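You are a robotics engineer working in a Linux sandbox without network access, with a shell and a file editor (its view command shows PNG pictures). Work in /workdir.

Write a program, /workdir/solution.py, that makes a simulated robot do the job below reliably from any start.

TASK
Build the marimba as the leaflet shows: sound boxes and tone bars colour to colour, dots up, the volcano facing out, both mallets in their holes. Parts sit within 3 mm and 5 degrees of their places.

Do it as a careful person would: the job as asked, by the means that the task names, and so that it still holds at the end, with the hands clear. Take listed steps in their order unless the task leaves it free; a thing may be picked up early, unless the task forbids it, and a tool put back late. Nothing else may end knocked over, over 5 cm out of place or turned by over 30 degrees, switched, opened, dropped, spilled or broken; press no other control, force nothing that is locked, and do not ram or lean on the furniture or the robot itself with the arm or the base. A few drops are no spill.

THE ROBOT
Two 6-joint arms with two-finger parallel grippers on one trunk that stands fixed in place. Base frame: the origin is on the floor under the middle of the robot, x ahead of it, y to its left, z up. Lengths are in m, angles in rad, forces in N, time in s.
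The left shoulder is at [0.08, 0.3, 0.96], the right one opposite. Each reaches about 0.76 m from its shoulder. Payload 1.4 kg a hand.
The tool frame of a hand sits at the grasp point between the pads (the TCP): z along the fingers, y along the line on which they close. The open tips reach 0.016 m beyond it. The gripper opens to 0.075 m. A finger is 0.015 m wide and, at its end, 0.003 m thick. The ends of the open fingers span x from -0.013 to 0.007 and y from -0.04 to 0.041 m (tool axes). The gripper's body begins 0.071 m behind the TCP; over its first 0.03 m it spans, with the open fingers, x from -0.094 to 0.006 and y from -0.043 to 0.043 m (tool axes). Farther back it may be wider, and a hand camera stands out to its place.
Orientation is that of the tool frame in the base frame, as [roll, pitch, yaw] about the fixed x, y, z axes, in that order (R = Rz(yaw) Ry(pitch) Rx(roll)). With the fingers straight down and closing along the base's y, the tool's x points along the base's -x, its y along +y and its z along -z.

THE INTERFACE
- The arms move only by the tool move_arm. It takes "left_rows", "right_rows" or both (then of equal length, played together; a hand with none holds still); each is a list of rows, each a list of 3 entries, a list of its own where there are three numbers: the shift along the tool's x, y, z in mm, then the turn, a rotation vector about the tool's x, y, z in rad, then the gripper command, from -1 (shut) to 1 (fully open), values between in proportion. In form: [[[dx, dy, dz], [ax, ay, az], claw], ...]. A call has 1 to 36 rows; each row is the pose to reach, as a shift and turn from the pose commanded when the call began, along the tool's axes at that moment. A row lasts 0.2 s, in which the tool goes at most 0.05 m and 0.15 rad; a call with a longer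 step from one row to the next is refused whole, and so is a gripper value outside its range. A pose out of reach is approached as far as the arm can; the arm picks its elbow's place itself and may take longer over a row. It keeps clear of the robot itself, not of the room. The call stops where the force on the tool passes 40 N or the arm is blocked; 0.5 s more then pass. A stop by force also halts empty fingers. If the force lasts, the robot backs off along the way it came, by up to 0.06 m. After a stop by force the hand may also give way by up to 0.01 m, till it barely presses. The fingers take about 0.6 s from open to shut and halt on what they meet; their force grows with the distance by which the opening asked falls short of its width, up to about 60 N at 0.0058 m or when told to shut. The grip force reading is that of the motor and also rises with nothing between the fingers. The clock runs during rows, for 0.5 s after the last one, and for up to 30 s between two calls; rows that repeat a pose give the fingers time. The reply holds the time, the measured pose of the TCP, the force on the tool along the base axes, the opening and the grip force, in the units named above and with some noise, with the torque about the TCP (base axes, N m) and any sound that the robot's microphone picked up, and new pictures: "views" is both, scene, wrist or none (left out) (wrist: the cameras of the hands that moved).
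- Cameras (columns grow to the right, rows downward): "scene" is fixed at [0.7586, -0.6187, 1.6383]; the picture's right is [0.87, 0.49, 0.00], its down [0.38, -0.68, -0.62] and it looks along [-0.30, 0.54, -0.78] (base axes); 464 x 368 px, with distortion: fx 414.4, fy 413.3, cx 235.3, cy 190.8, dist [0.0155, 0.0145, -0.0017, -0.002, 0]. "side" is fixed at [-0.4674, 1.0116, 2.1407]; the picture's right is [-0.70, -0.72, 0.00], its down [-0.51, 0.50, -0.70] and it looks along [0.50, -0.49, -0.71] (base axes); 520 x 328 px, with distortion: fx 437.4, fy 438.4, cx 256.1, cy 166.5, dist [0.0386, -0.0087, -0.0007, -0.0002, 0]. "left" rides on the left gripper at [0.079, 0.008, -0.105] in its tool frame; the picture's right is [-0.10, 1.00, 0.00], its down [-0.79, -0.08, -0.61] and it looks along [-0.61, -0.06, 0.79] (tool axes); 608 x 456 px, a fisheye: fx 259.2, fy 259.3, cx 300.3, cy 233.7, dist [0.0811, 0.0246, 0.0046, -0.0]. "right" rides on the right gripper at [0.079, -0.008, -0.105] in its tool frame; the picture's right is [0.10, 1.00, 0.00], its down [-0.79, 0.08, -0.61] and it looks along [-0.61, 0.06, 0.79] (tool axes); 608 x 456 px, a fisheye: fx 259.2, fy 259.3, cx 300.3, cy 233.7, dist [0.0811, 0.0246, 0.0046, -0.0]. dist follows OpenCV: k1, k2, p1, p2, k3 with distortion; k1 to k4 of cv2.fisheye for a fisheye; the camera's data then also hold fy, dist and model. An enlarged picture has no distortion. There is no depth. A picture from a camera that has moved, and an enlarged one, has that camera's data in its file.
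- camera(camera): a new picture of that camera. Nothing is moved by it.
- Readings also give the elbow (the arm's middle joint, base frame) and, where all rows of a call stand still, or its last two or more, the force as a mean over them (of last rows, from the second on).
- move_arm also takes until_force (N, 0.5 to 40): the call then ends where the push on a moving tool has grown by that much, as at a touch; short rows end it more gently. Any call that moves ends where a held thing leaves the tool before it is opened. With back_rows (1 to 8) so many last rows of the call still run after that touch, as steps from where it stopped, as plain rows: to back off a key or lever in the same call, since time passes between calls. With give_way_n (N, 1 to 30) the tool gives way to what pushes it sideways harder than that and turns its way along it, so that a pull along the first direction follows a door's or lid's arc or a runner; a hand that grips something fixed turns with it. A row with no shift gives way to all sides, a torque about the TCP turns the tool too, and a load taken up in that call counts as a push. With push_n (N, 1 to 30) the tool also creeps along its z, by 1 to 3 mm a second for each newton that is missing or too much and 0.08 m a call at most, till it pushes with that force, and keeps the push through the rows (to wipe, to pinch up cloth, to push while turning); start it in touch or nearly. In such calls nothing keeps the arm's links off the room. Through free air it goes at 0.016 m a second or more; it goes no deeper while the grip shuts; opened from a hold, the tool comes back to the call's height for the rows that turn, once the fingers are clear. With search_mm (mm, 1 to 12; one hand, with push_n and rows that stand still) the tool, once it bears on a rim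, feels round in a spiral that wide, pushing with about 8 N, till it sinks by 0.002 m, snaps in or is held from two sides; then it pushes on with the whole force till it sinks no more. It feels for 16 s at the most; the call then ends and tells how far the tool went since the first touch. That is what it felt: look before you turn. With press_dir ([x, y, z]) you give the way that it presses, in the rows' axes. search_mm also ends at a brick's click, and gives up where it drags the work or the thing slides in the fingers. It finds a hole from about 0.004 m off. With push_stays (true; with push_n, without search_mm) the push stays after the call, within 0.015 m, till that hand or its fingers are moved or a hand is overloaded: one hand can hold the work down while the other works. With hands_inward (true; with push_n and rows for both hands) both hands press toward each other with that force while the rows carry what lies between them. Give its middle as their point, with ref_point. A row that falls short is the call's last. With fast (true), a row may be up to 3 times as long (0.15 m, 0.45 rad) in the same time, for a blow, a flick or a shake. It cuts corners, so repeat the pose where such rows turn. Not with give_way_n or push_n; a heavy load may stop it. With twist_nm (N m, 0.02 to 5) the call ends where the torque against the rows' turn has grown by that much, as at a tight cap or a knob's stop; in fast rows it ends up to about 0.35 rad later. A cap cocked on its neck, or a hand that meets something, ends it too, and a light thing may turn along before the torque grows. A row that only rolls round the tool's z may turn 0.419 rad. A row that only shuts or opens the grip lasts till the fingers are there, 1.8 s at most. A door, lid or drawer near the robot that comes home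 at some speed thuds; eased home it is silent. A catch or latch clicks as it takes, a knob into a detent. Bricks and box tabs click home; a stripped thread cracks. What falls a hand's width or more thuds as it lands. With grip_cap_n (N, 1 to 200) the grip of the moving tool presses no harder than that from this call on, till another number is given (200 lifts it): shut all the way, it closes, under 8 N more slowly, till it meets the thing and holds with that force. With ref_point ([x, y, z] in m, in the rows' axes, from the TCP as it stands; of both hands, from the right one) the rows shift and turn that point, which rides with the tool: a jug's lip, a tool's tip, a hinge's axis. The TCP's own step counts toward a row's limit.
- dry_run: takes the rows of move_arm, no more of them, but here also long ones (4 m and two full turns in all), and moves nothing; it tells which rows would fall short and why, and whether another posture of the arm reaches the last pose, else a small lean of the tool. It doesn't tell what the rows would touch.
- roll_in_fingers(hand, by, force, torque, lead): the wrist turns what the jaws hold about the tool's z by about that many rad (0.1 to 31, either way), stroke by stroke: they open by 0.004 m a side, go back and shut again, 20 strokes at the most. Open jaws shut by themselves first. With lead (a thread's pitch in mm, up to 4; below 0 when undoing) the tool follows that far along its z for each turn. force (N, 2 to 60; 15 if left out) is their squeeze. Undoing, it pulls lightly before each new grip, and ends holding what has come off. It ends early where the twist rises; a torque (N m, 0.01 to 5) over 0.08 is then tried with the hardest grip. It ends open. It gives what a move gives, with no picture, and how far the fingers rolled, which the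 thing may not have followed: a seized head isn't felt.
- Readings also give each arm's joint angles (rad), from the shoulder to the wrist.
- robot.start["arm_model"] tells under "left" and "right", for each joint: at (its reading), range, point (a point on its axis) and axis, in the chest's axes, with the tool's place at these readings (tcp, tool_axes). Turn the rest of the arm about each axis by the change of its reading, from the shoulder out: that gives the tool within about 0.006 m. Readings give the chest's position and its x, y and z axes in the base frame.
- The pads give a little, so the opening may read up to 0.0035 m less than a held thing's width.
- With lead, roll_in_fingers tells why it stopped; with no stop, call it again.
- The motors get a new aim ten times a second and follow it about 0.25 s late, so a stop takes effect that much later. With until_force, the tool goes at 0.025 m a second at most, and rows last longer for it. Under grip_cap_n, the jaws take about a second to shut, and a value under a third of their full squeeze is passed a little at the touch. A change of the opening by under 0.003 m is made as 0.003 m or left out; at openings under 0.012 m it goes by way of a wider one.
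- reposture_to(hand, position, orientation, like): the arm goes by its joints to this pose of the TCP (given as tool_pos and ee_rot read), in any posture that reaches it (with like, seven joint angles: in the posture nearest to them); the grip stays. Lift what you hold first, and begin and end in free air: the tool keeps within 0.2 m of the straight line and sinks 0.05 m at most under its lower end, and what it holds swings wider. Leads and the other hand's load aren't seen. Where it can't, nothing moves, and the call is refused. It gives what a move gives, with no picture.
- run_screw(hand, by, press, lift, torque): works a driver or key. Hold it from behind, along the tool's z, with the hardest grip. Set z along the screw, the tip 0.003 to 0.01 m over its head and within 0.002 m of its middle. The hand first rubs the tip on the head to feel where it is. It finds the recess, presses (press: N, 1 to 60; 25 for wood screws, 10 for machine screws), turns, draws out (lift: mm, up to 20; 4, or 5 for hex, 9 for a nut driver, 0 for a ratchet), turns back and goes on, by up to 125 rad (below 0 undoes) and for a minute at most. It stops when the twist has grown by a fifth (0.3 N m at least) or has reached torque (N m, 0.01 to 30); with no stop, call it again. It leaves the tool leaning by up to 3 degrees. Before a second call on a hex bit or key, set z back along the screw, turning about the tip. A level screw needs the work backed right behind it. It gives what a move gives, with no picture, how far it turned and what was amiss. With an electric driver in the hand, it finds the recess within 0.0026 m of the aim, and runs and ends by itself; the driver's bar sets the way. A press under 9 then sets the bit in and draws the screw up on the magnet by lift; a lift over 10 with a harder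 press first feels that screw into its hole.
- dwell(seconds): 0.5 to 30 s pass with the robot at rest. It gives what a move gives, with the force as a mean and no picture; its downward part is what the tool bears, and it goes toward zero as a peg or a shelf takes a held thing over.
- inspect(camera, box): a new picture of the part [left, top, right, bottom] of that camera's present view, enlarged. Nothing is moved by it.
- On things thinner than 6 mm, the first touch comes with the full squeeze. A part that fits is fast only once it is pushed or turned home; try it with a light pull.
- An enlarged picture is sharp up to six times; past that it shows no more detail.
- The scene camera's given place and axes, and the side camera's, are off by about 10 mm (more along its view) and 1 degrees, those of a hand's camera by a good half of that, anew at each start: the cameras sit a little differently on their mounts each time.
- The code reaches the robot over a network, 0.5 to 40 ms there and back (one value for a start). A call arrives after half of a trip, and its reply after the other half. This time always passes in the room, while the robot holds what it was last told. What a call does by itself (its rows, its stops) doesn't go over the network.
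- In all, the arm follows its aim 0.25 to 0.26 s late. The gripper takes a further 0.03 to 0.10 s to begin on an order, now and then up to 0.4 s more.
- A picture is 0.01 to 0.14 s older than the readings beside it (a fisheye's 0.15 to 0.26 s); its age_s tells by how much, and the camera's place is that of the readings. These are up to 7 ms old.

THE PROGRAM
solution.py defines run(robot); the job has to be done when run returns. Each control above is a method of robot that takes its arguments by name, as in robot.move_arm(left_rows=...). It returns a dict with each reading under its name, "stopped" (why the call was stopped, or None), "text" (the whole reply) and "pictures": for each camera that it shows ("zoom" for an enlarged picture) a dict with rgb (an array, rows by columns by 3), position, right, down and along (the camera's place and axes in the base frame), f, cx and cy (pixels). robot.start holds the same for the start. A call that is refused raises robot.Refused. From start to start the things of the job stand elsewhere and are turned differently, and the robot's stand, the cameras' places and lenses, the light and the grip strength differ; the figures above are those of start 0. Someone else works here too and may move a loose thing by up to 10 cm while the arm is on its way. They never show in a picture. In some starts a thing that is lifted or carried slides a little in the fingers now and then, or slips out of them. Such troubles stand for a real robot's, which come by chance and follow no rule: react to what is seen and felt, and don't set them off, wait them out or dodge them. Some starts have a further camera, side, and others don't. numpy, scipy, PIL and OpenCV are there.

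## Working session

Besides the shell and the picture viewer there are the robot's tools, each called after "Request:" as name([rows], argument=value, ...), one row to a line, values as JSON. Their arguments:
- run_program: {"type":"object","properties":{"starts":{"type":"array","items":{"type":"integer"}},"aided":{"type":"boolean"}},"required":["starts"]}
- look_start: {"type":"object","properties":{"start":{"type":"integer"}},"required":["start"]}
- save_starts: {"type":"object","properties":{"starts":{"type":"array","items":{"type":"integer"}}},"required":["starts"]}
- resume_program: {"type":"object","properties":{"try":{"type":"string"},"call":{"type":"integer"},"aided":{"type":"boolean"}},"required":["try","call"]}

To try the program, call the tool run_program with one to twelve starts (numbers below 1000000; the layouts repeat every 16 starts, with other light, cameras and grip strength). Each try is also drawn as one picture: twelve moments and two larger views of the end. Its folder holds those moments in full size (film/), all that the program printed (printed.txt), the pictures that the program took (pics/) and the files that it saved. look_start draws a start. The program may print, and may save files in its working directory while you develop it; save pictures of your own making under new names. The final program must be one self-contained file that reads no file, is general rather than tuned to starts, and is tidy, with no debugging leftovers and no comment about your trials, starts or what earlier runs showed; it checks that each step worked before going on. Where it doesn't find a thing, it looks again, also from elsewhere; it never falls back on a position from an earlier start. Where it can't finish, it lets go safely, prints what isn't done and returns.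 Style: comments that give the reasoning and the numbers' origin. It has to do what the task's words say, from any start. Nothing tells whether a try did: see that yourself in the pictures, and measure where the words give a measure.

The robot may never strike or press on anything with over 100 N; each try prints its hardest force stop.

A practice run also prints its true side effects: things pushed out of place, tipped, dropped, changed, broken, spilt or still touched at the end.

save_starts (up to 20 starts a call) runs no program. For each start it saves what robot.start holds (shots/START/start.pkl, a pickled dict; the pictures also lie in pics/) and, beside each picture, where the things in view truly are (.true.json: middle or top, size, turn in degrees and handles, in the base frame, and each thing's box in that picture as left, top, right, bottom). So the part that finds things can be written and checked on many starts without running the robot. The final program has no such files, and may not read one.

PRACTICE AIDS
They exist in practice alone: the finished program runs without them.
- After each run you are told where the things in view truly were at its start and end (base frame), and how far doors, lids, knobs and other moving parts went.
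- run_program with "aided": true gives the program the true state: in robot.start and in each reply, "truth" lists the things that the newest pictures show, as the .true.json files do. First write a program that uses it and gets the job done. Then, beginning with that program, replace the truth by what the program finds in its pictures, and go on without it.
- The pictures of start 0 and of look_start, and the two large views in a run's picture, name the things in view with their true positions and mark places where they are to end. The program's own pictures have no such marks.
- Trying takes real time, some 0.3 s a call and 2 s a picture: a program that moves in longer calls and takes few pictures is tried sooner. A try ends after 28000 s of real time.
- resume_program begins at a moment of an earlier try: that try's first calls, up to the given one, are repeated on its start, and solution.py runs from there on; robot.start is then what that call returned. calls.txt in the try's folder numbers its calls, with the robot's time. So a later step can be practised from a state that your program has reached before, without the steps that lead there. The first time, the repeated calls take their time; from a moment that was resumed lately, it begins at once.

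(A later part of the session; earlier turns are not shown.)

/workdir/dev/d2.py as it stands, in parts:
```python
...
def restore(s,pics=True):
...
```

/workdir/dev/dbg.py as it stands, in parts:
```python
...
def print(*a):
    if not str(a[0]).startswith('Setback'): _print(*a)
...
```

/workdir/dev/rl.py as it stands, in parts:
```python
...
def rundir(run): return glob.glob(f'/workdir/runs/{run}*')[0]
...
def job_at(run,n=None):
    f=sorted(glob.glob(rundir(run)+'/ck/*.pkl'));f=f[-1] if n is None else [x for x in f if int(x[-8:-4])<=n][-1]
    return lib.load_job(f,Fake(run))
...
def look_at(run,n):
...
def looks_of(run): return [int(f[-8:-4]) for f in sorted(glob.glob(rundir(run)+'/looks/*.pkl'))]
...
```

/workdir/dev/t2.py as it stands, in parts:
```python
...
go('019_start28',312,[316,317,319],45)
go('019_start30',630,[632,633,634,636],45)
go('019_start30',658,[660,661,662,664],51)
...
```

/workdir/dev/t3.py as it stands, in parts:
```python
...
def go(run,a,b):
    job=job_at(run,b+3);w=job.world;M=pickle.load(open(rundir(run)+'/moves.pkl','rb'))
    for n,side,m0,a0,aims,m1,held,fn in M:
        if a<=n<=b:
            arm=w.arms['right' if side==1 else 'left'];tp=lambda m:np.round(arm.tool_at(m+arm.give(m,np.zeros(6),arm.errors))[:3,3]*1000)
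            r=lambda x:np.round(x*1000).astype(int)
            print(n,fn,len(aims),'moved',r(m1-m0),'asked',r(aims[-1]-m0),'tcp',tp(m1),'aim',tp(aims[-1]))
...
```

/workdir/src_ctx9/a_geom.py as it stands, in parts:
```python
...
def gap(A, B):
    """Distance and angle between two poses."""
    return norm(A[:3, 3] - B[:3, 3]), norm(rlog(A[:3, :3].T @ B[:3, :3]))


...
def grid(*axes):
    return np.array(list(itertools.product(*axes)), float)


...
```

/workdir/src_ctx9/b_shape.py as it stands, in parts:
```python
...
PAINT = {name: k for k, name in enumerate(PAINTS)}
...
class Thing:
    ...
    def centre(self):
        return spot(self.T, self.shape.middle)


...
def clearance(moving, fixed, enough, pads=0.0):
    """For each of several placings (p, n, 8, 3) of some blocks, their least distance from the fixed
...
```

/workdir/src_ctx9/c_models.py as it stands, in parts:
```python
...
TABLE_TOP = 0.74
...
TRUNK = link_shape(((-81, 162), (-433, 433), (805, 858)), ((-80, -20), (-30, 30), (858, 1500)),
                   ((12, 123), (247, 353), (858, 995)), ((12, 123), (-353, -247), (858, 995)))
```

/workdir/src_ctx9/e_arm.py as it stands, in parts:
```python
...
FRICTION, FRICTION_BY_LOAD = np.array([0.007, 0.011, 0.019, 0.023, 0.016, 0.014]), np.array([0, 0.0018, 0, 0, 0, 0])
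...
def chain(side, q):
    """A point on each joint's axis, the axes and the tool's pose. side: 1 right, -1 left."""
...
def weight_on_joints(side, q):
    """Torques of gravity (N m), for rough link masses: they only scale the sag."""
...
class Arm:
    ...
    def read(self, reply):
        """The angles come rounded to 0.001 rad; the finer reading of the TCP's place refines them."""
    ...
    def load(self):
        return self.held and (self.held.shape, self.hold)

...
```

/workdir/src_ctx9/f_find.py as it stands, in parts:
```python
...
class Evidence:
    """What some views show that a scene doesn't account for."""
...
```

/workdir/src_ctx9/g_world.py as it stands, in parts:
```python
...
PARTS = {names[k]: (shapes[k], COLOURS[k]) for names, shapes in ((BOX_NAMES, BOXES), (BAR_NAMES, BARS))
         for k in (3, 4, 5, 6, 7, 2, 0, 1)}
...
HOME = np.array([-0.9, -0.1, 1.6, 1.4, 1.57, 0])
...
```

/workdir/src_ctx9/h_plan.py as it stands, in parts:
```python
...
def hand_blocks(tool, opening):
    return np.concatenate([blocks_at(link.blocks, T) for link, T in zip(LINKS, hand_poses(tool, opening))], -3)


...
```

View /workdir/v/s.png

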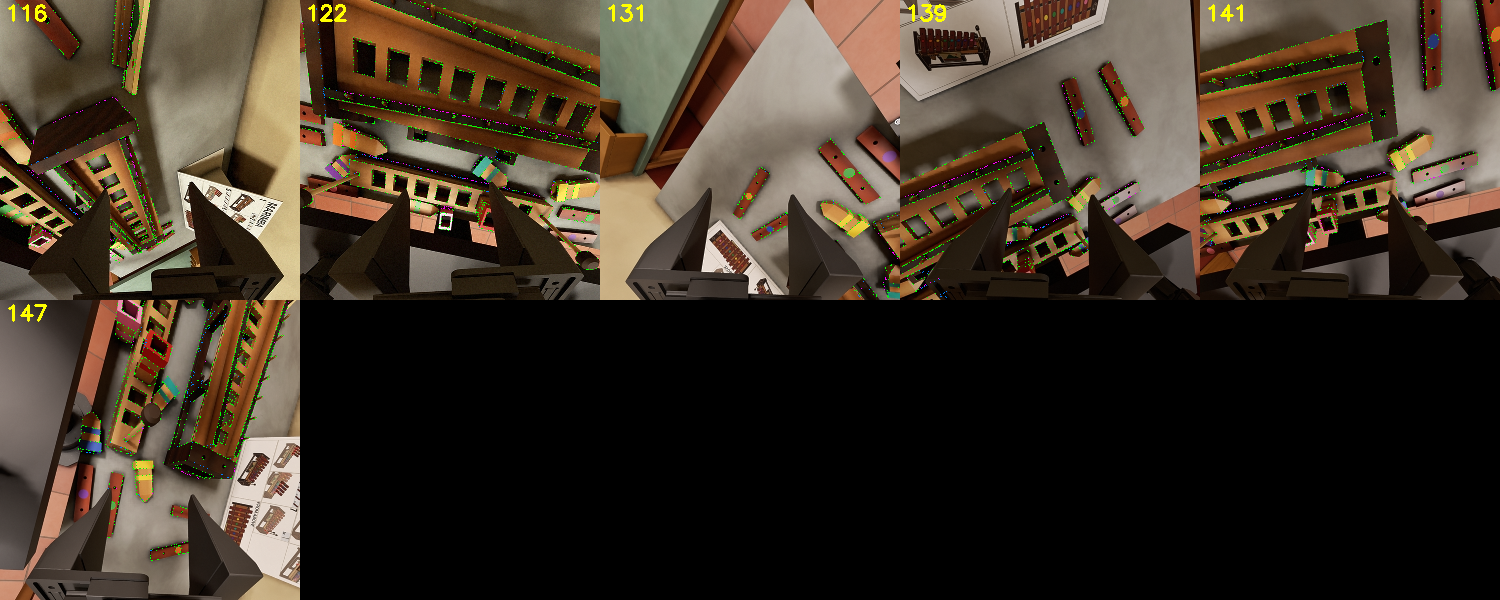

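```bash
cd /workdir/dev; export OMP_NUM_THREADS=1; cat d2.py | head -50; cat > t4.py <<'E'
from rl import *
for run in ['019_start31','019_start28','019_start16']:
    ns=looks_of(run);w=job_at(run).world;ns=ns[-18:];views=[look_at(run,n)[1][0] for n in ns]
    ev,xs=Evidence(views,[w['frame'],w['table'],w['trunk']]),np.arange(0.14,0.45,0.005);points=grid(xs,np.arange(-0.55,0.55,0.01),[TABLE_TOP])
    votes=[ev.read(c,points.T,PAINT['table'],rivals=[PAINT['unknown']])[:2] for c in ev.charts];line,gain=(np.concatenate(c) for c in zip(*votes));line=line*len(xs)//len(points)
    print(run,w['table'].T[0,3],w['frame'].centre,(100*np.bincount(line,gain>=0,len(xs))/np.maximum(np.bincount(line,None,len(xs)),1)).astype(int)[:40].tolist())
E
python t4.py; python - <<'E'
import cv2
im=cv2.imread('/workdir/runs/019_start31/film.png');cv2.imwrite('/workdir/v/s.png',im[600:,:640])
E
```

```text
from lib import *
import lib
def world_from(s,pics=True):
    st,rec=survey(s)
    class Rb: start=st
    w=World(Rb);return w,[w.put_arms(View(r['pic'],r['cam'],r['arms'])) for r in rec if pics]
def report(w,s):
    t=truth(s);f=t['marimba frame'];F=pose(rz(f['yaw']*DEG),(*f['centre'][:2],.74))@shift((-.011,.002,0));G=F@inv(w['frame'].T);bad=[]
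    for n,th in w.things.items():
        b=t.get(n.replace(' bar',' dotted tone bar').replace(' box',' sound box'))
        if b:
            T=G@th.T;e=norm(T[:3,3]-b['centre'])*1000;tl=np.degrees(np.arccos(np.clip(T[2,2],-1,1)))
            if e>5 or abs(tl-b['tilt'])>3.5: bad.append(f'{n} {e:.1f} tilt {tl:.0f}/{b["tilt"]}')
    d=gap(F,w['frame'].T)
    return f"gauge {d[0]*1000:.0f}mm {d[1]/DEG:.1f}deg edge {w['table'].T[0,3]-w['frame'].T[0,3]:.3f} missing {[n for n in list(PARTS)+['rack','leaflet','stand'] if n not in w.things]} {bad}"
def dump(w,s,views): pickle.dump(({n:t.T for n,t in w.things.items()},{n:(a.errors,a.doubt) for n,a in w.arms.items()},w.gains,{v.f*1e6+v.raw[::50,::50].sum():v.T for v in views}),open(f'/workdir/data/w{s}.pkl','wb'))
SH=dict(frame=FRAME,rack=RACK,table=TABLE,leaflet=LEAFLET,stand=STAND,trunk=TRUNK,**{n:p[0] for n,p in PARTS.items()})
def restore(s,pics=True):
    T,E,G,V=pickle.load(open(f'/workdir/data/w{s}.pkl','rb'));w,views=world_from(s,pics);w.gains=G;keep=[]
    for n,a in w.arms.items(): a.errors,a.doubt=E[n]
    w.things={n:Thing(n,SH[n],t) for n,t in T.items()}
    for v in views:
        k=v.f*1e6+v.raw[::50,::50].sum()
        if k in V:
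            w.put_arms(v);X=V[k]@inv(v.T);v.T=V[k];v.balance(G[v.camera]);keep.append(v)
            for r in v.riders: r.T=X@r.T
    return w,keep
def crops(w,views,names,n=4,size=300,grow=.03):
    rows=[]
    for name in names:
        t=w[name] if isinstance(name,str) else name;sc=[x for x in w.scene if x is not t]+[t];best=sorted(views,key=lambda v:-len(Edges(v,[t],sc,spacing=12)))[:n];row=[]
        for v in best:
            c,z=v.project(t.centre);h=(t.shape.radius+grow)*v.f/z;k=size/2/h;im=overlay(v,[t],sc,scale=k,spacing=6/k)
            row.append(cv2.getRectSubPix(im,(size,size),tuple(map(float,c*k))))
        rows.append(np.hstack(row))
    return np.vstack(rows)
if __name__=='__main__':
    for s in map(int,sys.argv[1:]):
        t0=time.time()
        def tr(kind,*A):
            if kind!="part": print(kind,A[1]*1000,np.round(A[2],2).ravel());return
            c,n,g,a,t,l=A
            if len(sys.argv)<3 or (a<.6 or g<.8 or (l or 0)<0) and c>2: print(f'   {c} {n} {g:.2f} {a:.2f} {l or 0:.2f}',t.centre.round(3) if t.T is not None else '',f'{time.time()-t0:.0f}')
        lib.TRACE=tr
        w,v=world_from(s)
        try: v=w.take_stock(v)
        except Setback as e: print(s,e);continue
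        print(s,len(v),f'{time.time()-t0:.0f}s',report(w,s),flush=True);dump(w,s,v)
019_start31 0.2300000000000001 [0.47 0.06 0.82] [0, 0, 0, 0, 0, 0, 0, 0, 0, 0, 0, 0, 0, 0, 0, 0, 0, 0, 33, 38, 40, 23, 24, 23, 23, 25, 23, 18, 16, 16, 16, 18, 16, 14, 17, 22, 24, 29, 28, 50]
019_start28 0.2300000000000001 [ 0.5  -0.04  0.82] [0, 0, 0, 0, 0, 0, 0, 0, 0, 0, 0, 0, 0, 0, 0, 0, 0, 85, 56, 65, 66, 68, 67, 67, 64, 62, 61, 58, 50, 40, 34, 31, 31, 34, 35, 35, 35, 35, 35, 32]
019_start16 0.28500000000000014 [0.57 0.1  0.82] [0, 0, 0, 0, 0, 0, 0, 0, 0, 0, 0, 0, 0, 0, 0, 0, 0, 0, 0, 0, 0, 0, 0, 0, 0, 0, 0, 0, 45, 68, 80, 86, 86, 85, 83, 82, 80, 79, 77, 76]
```

View /workdir/v/s.png

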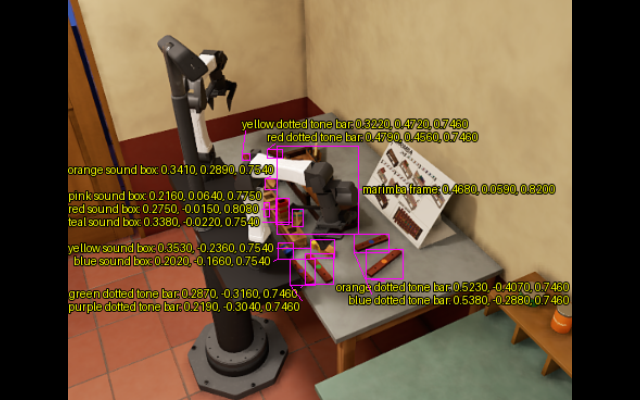

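```bash
cd /workdir/dev; export OMP_NUM_THREADS=1; sed -n 1,112p ../src/f_find.py; sed -i "s/ns=ns\[-18:\];/ns=ns[-18:];e0=w['table'].T[0,3];w['table'].T[0,3]=.14;/; s/print(run,w\['table'\].T\[0,3\]/print(run,e0/" t4.py; python t4.py
```

```text
# ======================================================================================
# Finding things: poses are tried out against the colours of many pictures at once
# ======================================================================================

class Evidence:
    """What some views show that a scene doesn't account for."""

    def __init__(self, views, scene):
        self.charts = [(view, *view.chart(scene)) for view in views]

    def near(self, point, most):
        """Keep the views that show that place best."""
        def worth(chart):
            points = point + grid(*[(-0.025, 0, 0.025)] * 3)
            return self.read(chart, points.T, 0)[0].size / max(norm(chart[0].eye - point) / chart[0].f, 0.0007) ** 0.5

        chosen = Evidence([], [])
        chosen.charts = sorted(self.charts, key=worth, reverse=True)[:most]
        return chosen

    @staticmethod
    def read(chart, points, paints, normals=None, rivals=()):
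        """For those of the points (3, n) that are in sight: their index, the gain in log odds if they had
        these paints rather than the scene's or a rival one, and how squarely and closely they are seen."""
        view, depth, expected = chart
        sight = points - view.eye[:, None].astype(np.float32)
        x, y, z = view.T[:3, :3].T.astype(np.float32) @ sight
        scale = view.f / np.maximum(z, 1e-3)
        u, v = x * scale + np.float32(view.centre[0] + 0.5), y * scale + np.float32(view.centre[1] + 0.5)
        facing = np.ones_like(z) if normals is None else -(normals * sight).sum(0)
        index = np.nonzero((z > 0.03) & (u > 0) & (u < view.size[0]) & (v > 0) & (v < view.size[1]) & (facing > 0))[0]
        u, v, far = u[index].astype(int), v[index].astype(int), np.sqrt(x[index] ** 2 + y[index] ** 2 + z[index] ** 2)
        cell = v // view.CELL * depth.shape[1] + u // view.CELL
        # Where rivals are named, only the known counts as a background: the room may have any colour.
        clear = (far < depth.ravel()[cell] + 0.004) & (depth.ravel()[cell] < (5 if rivals else 10))
        index, far, codes = index[clear], far[clear], view.codes[v[clear], u[clear]]
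        gain = (ODDS[codes, paints if np.isscalar(paints) else paints[index]]
                - np.max([ODDS[codes, other] for other in (expected.ravel()[cell[clear]], *rivals)], 0))
        return index, gain, facing[index] / far * np.minimum(1, (0.0012 * view.f / far) ** 2)

    def score(self, shape, T, count=150):
        """For poses (n, 4, 4): the gain summed over the surface in sight, and that surface (cm2)."""
        skin, R = shape.skin[:count], T[:, :3, :3].astype(np.float32)
        points = np.moveaxis(R @ skin.T.astype(np.float32) + T[:, :3, 3:].astype(np.float32), 1, 0).reshape(3, -1)
        normals = np.moveaxis(R @ shape.skin_normals[:count].T.astype(np.float32), 1, 0).reshape(3, -1)
        paints, total, seen = np.tile(shape.skin_paints[:count], len(T)), 0, 0
        for chart in self.charts:
            index, gain, weight = self.read(chart, points, paints, normals)
            total = total + np.bincount(index // len(skin), gain * weight, len(T))
            seen = seen + np.bincount(index // len(skin), weight, len(T))
        return np.array([total, seen]) * shape.area * 1e4 / len(skin)

    def lead(self, thing, paint):
        """By how much a note's colour fits a thing's patches of it better than the table, wood or another note's."""
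        if paint >= len(COLOURS):
            return 1.0
        patch = thing.shape.skin_paints == paint
        points = carry(thing.T, thing.shape.skin[patch]).T
        normals = thing.T[:3, :3] @ thing.shape.skin_normals[patch].T
        rivals = [paint, PAINT["table"], PAINT["wood"]] + list(range(len(COLOURS)))
        sums = np.array([[(gain @ weight, weight.sum()) for _, gain, weight in
                          (self.read(chart, points, rival, normals) for chart in self.charts)] for rival in rivals]).sum(1)
        return (sums[0, 0] - sums[np.not_equal(rivals, paint), 0].max()) / (sums[0, 1] + 1)

    def spots(self, paint, points, count):
        """The points that look most like a paint from all sides, at least 35 mm apart."""
        heat, found, columns = np.zeros(len(points)), [], np.ascontiguousarray(points.T, np.float32)
        for chart in self.charts:
            index, gain, _ = self.read(chart, columns, paint, rivals=(PAINT["unknown"], PAINT["wood"]))
            heat[index] += np.where(gain > 0, gain, 0.6 * gain)
        while len(found) < count and heat.max() > 0:
            found.append(points[heat.argmax()])
            heat[norm(points - found[-1]) < 0.035] = 0
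        return found

    def climb(self, shape, T, shifts, turns, count=150, rounds=6, tries=120):
        """Cross-entropy search for a better pose, never sunk into the table."""
        rng, spread = np.random.default_rng(0), np.concatenate([np.broadcast_to(shifts, 3), np.broadcast_to(turns, 3)])
        for _ in range(rounds):
            twists = rng.standard_normal((tries, 6)) * spread * (np.arange(tries) > 0)[:, None]
            middle = spot(T, shape.middle)
            trials = pose(rexp(twists[:, 3:]), middle + twists[:, :3]) @ shift(-middle) @ T
            if spread[2]:
                trials[:, 2, 3] += np.maximum(TABLE_TOP - carry(trials, shape.hull)[..., 2].min(1), 0)
            order = np.argsort(-self.score(shape, trials, count)[0])
            T, spread = trials[order[0]], 0.3 * spread + 0.55 * np.sqrt((twists[order[:tries // 8]] ** 2).mean(0))
        return T


def flat_poses(xs, ys, yaws):
    x, y, yaw = grid(xs, ys, yaws).T
    return pose(rz(yaw), np.c_[x, y, np.full(len(x), TABLE_TOP)])


def sliding(things, shifts, turn):
    """The freedom of things that lie on the table."""
    return Freedom(things, shift(things[0].centre), (shifts, shifts, 0), (0, 0, turn))


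def distinct(poses, scores, count, shape, apart):
    """The best poses whose points lie, on average, at least `apart` from those of a better one."""
    chosen, points, scores = [], carry(poses, shape.skin[:12]), np.array(scores, float)
    while len(chosen) < count and np.isfinite(scores.max()):
        best = scores.argmax()
        chosen.append(poses[best])
        scores[norm(points - points[best]).mean(1) < apart] = -np.inf
    return chosen


def flat_guesses(evidence, shape, poses, count, step):
    """The best few of many poses on the table, each improved."""
    scores = np.concatenate([evidence.score(shape, part, 80)[0] for part in np.array_split(poses, len(poses) // 1500 + 1)])
019_start31 0.2300000000000001 [0.47 0.06 0.82] [0, 0, 2, 0, 1, 1, 6, 9, 8, 7, 5, 8, 27, 26, 24, 24, 26, 28, 34, 38, 40, 23, 24, 23, 23, 25, 23, 18, 16, 16, 16, 18, 16, 14, 17, 22, 24, 29, 28, 50]
019_start28 0.2300000000000001 [ 0.5  -0.04  0.82] [14, 8, 9, 7, 6, 7, 7, 7, 7, 6, 5, 5, 4, 5, 3, 4, 4, 24, 54, 65, 66, 68, 67, 67, 64, 62, 61, 58, 50, 40, 34, 31, 31, 34, 35, 35, 35, 35, 35, 32]
019_start16 0.28500000000000014 [0.57 0.1  0.82] [3, 6, 7, 7, 8, 7, 7, 5, 5, 4, 4, 4, 3, 3, 4, 3, 4, 3, 3, 3, 3, 3, 3, 3, 3, 3, 4, 7, 31, 62, 80, 86, 86, 85, 83, 82, 80, 79, 77, 76]
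```

```bash
cd /workdir/dev; export OMP_NUM_THREADS=1; python - <<'E'
from d2 import *
for s in range(16):
    w,_=restore(s,False);e=w['table'].T[0,3]
    print(s,f'edge {e:.3f} rack {w["rack"].centre[0]-e:.3f}',[(n,int((t.centre[0]-e)*1000),int(t.centre[1]*1000)) for n,t in w.things.items() if n in PARTS and t.centre[0]-e<.035],w['pink bar'].centre.round(2) if s==15 else '')
E
sed -n 112,191p ../src/f_find.py
```

```text
0 edge 0.280 rack 0.088 [('purple box', 34, 343)] 
1 edge 0.190 rack 0.080 [('green box', 21, 166), ('purple box', 20, -40), ('purple bar', 21, -462)] 
2 edge 0.190 rack 0.083 [('orange box', 24, -163)] 
3 edge 0.235 rack 0.088 [('teal box', 18, 70), ('yellow box', 25, -81), ('red box', 30, 245), ('orange box', 32, 143)] 
4 edge 0.300 rack 0.076 [('teal box', 9, 138), ('blue box', 1, 15), ('yellow box', 14, -103), ('orange box', 4, 301)] 
5 edge 0.200 rack 0.079 [('pink box', 19, 243), ('yellow box', -3, -10), ('teal box', 9, 67)] 
6 edge 0.250 rack 0.081 [('purple box', 10, 136)] 
7 edge 0.145 rack 0.069 [] 
8 edge 0.190 rack 0.081 [('red box', 27, -228), ('yellow bar', 15, 319)] 
9 edge 0.245 rack 0.084 [('green box', 20, -184), ('purple box', 26, 191), ('orange box', 3, -27)] 
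10 edge 0.240 rack 0.085 [('teal box', 7, 41), ('blue box', 12, -144), ('purple box', 27, 209)] 
11 edge 0.275 rack 0.088 [('red box', 26, 111)] 
12 edge 0.240 rack 0.094 [('green box', 24, 118), ('teal box', 15, -280), ('red box', 23, -130)] 
13 edge 0.340 rack 0.087 [('orange box', 27, -47)] 
14 edge 0.185 rack 0.082 [('teal box', 22, 43), ('orange box', 28, 182)] 
15 edge 0.200 rack 0.076 [('green box', 14, 135), ('blue box', 2, -163), ('pink box', 16, 65), ('pink bar', 11, 371), ('purple bar', 21, -301)] [0.21 0.37 0.74]
    scores = np.concatenate([evidence.score(shape, part, 80)[0] for part in np.array_split(poses, len(poses) // 1500 + 1)])
    return [evidence.climb(shape, T, (step, step, 0), (0, 0, step / shape.radius), 400, tries=40)
            for T in distinct(poses, scores, count, shape, 3 * step)]


def loose_guesses(evidence, shape, paint, places, count=3):
    """Likely poses of a small part that has a patch of this paint, in any attitude. Most parts
    lie on the table or stand upright, so most of the poses tried do."""
    rng, guesses = np.random.default_rng(0), []
    marks = shape.skin[shape.skin_paints == paint]
    sides = np.array([np.eye(3), np.eye(3), rx(np.pi), rx(np.pi / 2), rx(-np.pi / 2), ry(np.pi / 2), ry(-np.pi / 2)])
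    for place in evidence.spots(paint, places, count):
        local = evidence.near(place, 7)
        level = rz(rng.uniform(0, 2 * np.pi, 1100)) @ sides[rng.integers(len(sides), size=1100)]
        R = np.concatenate([level, Rotation.random(900, rng).as_matrix()])
        poses = pose(R, place - np.einsum("nij,nj->ni", R, marks[rng.integers(len(marks), size=len(R))]))
        height = carry(poses, shape.hull)[..., 2].min(1) - TABLE_TOP
        poses[:, 2, 3] -= height * ((height < 0) | (np.arange(len(R)) < len(level)) & (height < 0.012))
        scores = local.score(shape, poses, 60)[0] - 1e6 * (height < -0.012)
        guesses += [(score, local, T) for T in distinct(poses, scores, 4, shape, 0.015)
                    for score in local.score(shape, T[None])[0]]
    guesses.sort(key=lambda guess: -guess[0])
    return [local.climb(shape, T, 0.005, 0.15) for _, local, T in guesses[:2 * count]]


def lain_down(thing):
    """If a thing is close to lying on a side of its hull, on the table, that very pose."""
    shape, R = thing.shape, thing.T[:3, :3]
    down = R @ shape.sides[(shape.sides @ R[2]).argmin()]
    T = shift(thing.centre) @ pose(rexp(np.cross(down, -UP))) @ shift(-thing.centre) @ thing.T
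    T[2, 3] += TABLE_TOP - carry(T, shape.hull)[:, 2].min()
    return T if down[2] < -0.95 and norm(carry(T, shape.hull) - carry(thing.T, shape.hull)).max() < 0.007 else None


def polish(thing, views, scene, flat=False):
    """Fit a thing's edges in the views that show it best. Lying flat is far likelier than nearly so."""
    scene = [other for other in scene if other is not thing] + [thing]
    sized = [(len(Edges(view, [thing], scene, spacing=12)), k) for k, view in enumerate(views)
             if view.holds(view.project(thing.centre)[0], -thing.shape.radius * view.f / 0.2)]
    views = [views[k] for size, k in sorted(sized, reverse=True)[:6] if size > 4]
    if not views:
        return 0.0
    turn, tilted = 0.003 / thing.shape.radius, (-1, None)
    if not flat:
        fit(views, [thing], scene, [Freedom([thing], shift(thing.centre), 0.003, 1.5 * turn)])
        tilted, level = (match(views, thing, scene)[0], thing.T), lain_down(thing)
        if level is None:
            return tilted[0]
        thing.T = level
    fit(views, [thing], scene, [sliding([thing], 0.004 if flat else 0.002, turn)])
    agreement = match(views, thing, scene)[0]
    if agreement < tilted[0] - 0.12:
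        agreement, thing.T = tilted
    return agreement


def quarter_rolled(thing):
    T = thing.T @ pose(rz(np.pi / 2))
    return shift((carry(thing.T, thing.shape.hull)[:, 2].min() - carry(T, thing.shape.hull)[:, 2].min()) * UP) @ T


def choose(thing, guesses, views, evidence, scene, flat=False):
    """Move a thing to the guess that fits best in colours and edges; gives its mean gain and its match.
    A box is nearly square, so it is also tried on its other side."""
    def tried(T):
        thing.T = T
        edges = polish(thing, views, scene, flat)
        total, seen = evidence.score(thing.shape, thing.T[None], 600)[:, 0]
        return total * (edges + 0.2) ** np.sign(total), total / (seen + 5), edges, thing.T

    if not guesses:
        return 0, 0
    scores = evidence.score(thing.shape, np.array(guesses), 400)[0]
    good = scores >= scores.max() - 0.4 * abs(scores.max())
    best = max(map(tried, distinct(np.array(guesses)[good], scores[good], 4, thing.shape, 0.004)), key=lambda result: result[0])
    if thing.shape in BOXES and not flat:
        thing.T = best[3]
        best = max(best, tried(evidence.climb(thing.shape, quarter_rolled(thing), 0.003, 0.04, rounds=3)), key=lambda result: result[0])
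    _, gain, edges, thing.T = best
    return gain, edges
```

```bash
cd /workdir/dev; export OMP_NUM_THREADS=1; cat > t5.py <<'E'
from rl import *
run='019_start30';M=pickle.load(open(rundir(run)+'/moves.pkl','rb'));r=lambda x:np.round(x*1000).astype(int)
for n,side,m0,a0,aims,m1,held,fn in M:
    if n in(259,260,265,266,267,287,288,303,304):
        op=0.;tl=chain(side,aims)[2];c=clearance(hand_blocks(tl,np.zeros(len(tl)))[:, :],TRUNK.blocks,.05);k=c.argmin();d=clearance(hand_blocks(tl[k],0.)[:,None],TRUNK.blocks,.05)
        print(n,side,fn,len(aims),'last aim',aims[-1],'read',m1,'trunk',r(c[-1]),r(c.min()),d.argmin(),'gap',r(gap(*chain(side,[aims[-1],m1])[2])[0]))
print()
# offsets: lag at the end of long free moves, less friction
for run in sorted(glob.glob('/workdir/runs/01[89]_*')):
    M=pickle.load(open(run+'/moves.pkl','rb'));out=[];E=[]
    for n,side,m0,a0,aims,m1,held,fn in M:
        if fn=='follow' and len(aims)>12 and np.abs(aims[-1]-HOME).max()<.12 and np.abs(aims[-1]-aims[-2]).max()<1e-9:
            lag=aims[-1]-m1;fr=FRICTION+FRICTION_BY_LOAD*abs(weight_on_joints(side,m1));ex=np.maximum(abs(lag)-fr,0);E.append(ex)
            if ex.max()>.016: out.append(f'{n}{"LR"[side>0]}{r(lag).tolist()}'.replace(' ',''))
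    if E: print(run[-11:],len(E),r(np.median(E,0)),r(np.percentile(E,90,0)),*out[:5])
E
python t5.py; grep -E "haul" ../runs/019_start30/log.txt | awk '{n=substr($1,2)+0} n>=532 && n<=624' | cut -c1-120
```

```text
260 1 follow 18 last aim [ 1.16  0.67  1.69  0.38  1.21 -0.84] read [ 1.15  0.64  1.65  0.43  1.19 -0.86] trunk 17 17 6 gap 20
265 1 follow 5 last aim [ 1.17  0.73  1.72  0.29  1.21 -0.84] read [ 1.16  0.7   1.7   0.32  1.19 -0.85] trunk 0 0 8 gap 18
267 1 follow 4 last aim [ 1.16  0.76  1.74  0.33  1.22 -0.84] read [ 1.16  0.7   1.71  0.31  1.19 -0.85] trunk -15 -15 8 gap 45
288 1 follow 4 last aim [ 1.08  0.65  2.23 -0.23  1.49  1.78] read [ 1.07  0.59  2.2  -0.27  1.45  1.78] trunk -22 -22 12 gap 53
304 -1 follow 26 last aim [-0.24  0.32  2.58  0.54  0.97  0.9 ] read [-0.39  0.25  2.51  0.69  1.16  0.69] trunk 23 12 8 gap 52

018_start19 23 [2 3 0 0 5 1] [7 7 7 5 8 7]
018_start20 9 [0 2 0 0 3 0] [2 6 2 3 7 4]
018_start21 18 [1 2 0 0 0 1] [3 6 4 0 3 4]
018_start22 8 [0 2 0 0 0 0] [2 4 5 0 1 3]
018_start23 23 [3 4 0 0 0 0] [8 6 4 0 2 6]
018_start24 21 [0 1 0 0 3 0] [4 5 6 2 5 3]
018_start25 28 [2 1 0 1 1 2] [5 6 6 5 3 5]
018_start26 22 [0 1 0 0 0 2] [7 5 8 6 4 7]
019_start16 12 [2 0 0 0 3 0] [ 6 10  0  0  7  2] 178L[-12,-35,6,2,-26,4]
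019_start17 13 [0 2 0 0 3 0] [1 4 5 2 5 3]
019_start18 23 [0 1 0 0 3 0] [3 4 5 3 5 2]
019_start27 26 [3 0 0 0 4 3] [7 4 3 4 7 6]
019_start28 5 [1 0 0 0 0 0] [7 4 1 0 0 3]
019_start29 13 [0 0 0 1 2 0] [7 8 4 6 8 3] 490R[-15,-27,5,43,-22,15]
019_start30 29 [0 3 0 0 4 0] [ 4 15 11  5 18  5] 639R[-2,-29,-15,27,34,14] 667R[-8,-36,-4,21,34,-27] 694R[-8,-36,30,25,34,9] 721R[-2,-33,19,28,38,18] 781R[-3,-29,14,27,40,-17]
019_start31 2 [0 2 0 0 1 4] [0 4 0 0 2 4]
[539 t970 r1883] haul [-3.6 -4.3 -2.7] [5.5 2.3 0. ] [-14.2, 6.1, -0.6]
[540 t972 r1886] haul [ 8.  -0.3 -3.3] [ 5.   1.7 -0.4] [-16.4, 5.4, 0.3]
[541 t973 r1889] haul [  4.8   4.2 -11.4] [ 6.1  1.7 -0.9] [-16.1, 4.6, 2.1]
[542 t974 r1892] haul [ -3.    9.7 -20.4] [ 6.8  2.3 -2.4] [-17.1, 3.3, 5.3]
[543 t976 r1895] haul [  3.2  13.5 -21.7] [ 6.4  3.6 -5.3] [-17.3, 1.0, 8.6]
[544 t977 r1898] haul [  0.5  17.8 -25.6] [ 6.9  5.5 -8.3] [-16.0, -4.7, 12.0]
[545 t978 r1901] haul [  5.9  21.4 -26.2] [  6.9   8.  -11.9] [-16.4, -6.5, 15.8]
[565 t1039 r2027] haul [-5.8  9.7  0.5] [-0.1 -2.  -5. ] [2.6, 7.7, 0.2]
[566 t1040 r2029] haul [-1.8  0.2  0.7] [-0.9 -0.6 -5. ] [3.8, 6.1, 0.2]
[567 t1041 r2032] haul [-3.5 -0.1  0.1] [-1.1 -0.6 -5. ] [2.7, 7.2, 0.9]
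[568 t1043 r2034] haul [-3.1  1.7  0.3] [-1.6 -0.6 -5. ] [1.8, 6.3, 1.2]
[569 t1044 r2036] haul [-2.2  2.9  0.3] [-2.1 -0.4 -5. ] [2.8, 6.4, 1.5]
[570 t1045 r2039] haul [-2.5  1.2  0.3] [-2.4  0.  -5. ] [2.3, 5.7, 1.5]
[571 t1047 r2041] haul [-1.3  0.3  0.2] [-2.7  0.2 -5. ] [3.0, 5.8, 0.9]
[586 t1094 r2174] haul [-32.2  -4.3 -13.7] [ 6. -0.  0.] [-11.3, -1.7, 1.2]
[587 t1095 r2176] haul [-18.2  -3.5 -13.4] [ 1.5 -0.6 -1.9] [-6.6, -1.7, 3.7]
[588 t1097 r2179] haul [-1.6  0.4 -9.7] [-1.1 -1.1 -3.8] [-8.2, 0.5, 4.7]
[589 t1098 r2182] haul [  9.8   0.5 -10.4] [-1.3 -1.1 -5.2] [-11.2, 0.3, 6.3]
[590 t1099 r2185] haul [ 21.7   0.6 -11.1] [ 0.1 -1.  -6.6] [-16.0, 0.6, 8.2]
[591 t1101 r2187] haul [ 21.8  -0.4 -10.7] [ 3.1 -0.9 -8.2] [-3.1, 5.4, 9.3]
[592 t1102 r2190] haul [ 20.9  -0.2 -10.5] [ 6.2 -1.  -9.7] [-1.3, 7.0, 12.1]
[593 t1103 r2193] haul [ 20.3  -0.4 -10.6] [  9.1  -1.  -11.1] [-8.5, 4.6, 10.9]
[594 t1105 r2196] haul [ 19.9  -0.2 -10.7] [ 11.9  -1.  -12.6] [-17.9, 2.8, 15.5]
[610 t1152 r2295] haul [-17.2   1.7 -10.8] [6. 0. 0.] [-13.3, 1.9, 3.0]
[611 t1154 r2298] haul [ -2.6   1.8 -11.3] [ 3.6  0.3 -1.5] [-14.0, -1.5, 6.4]
[612 t1155 r2300] haul [ 12.1   1.8 -12.4] [ 3.2  0.5 -3.1] [-17.0, -3.2, 11.1]
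[613 t1156 r2303] haul [ 22.    1.7 -13.1] [ 4.9  0.8 -4.8] [-21.1, -4.4, 13.5]
[614 t1158 r2306] haul [ 21.5   1.7 -13. ] [ 8.   1.  -6.7] [-16.7, -4.1, 17.2]
[615 t1159 r2309] haul [ 20.7   1.6 -13. ] [11.   1.2 -8.5] [-18.6, -5.2, 20.0]
[616 t1160 r2313] haul [-61.9   3.3  -7.2] [ 13.9   1.5 -10.3] [-10.5, 0.3, 5.5]
[617 t1162 r2316] haul [-29.8   4.9  11.9] [  5.2   1.9 -11.3] [-8.2, -0.5, 1.6]
```

```bash
cd /workdir; ls; wc -l src/*
```

```text
__pycache__
data
dev
pics
runs
shots
solution.py
src
src_ctx5
src_ctx6
src_ctx7
src_ctx8
src_ctx9
start0
v
   114 src/a_geom.py
   214 src/b_shape.py
   148 src/c_models.py
   306 src/d_fit.py
   336 src/e_arm.py
   191 src/f_find.py
   532 src/g_world.py
   321 src/h_plan.py
   262 src/i_hands.py
   304 src/j_nudge.py
   318 src/k_task.py
  3046 total
```

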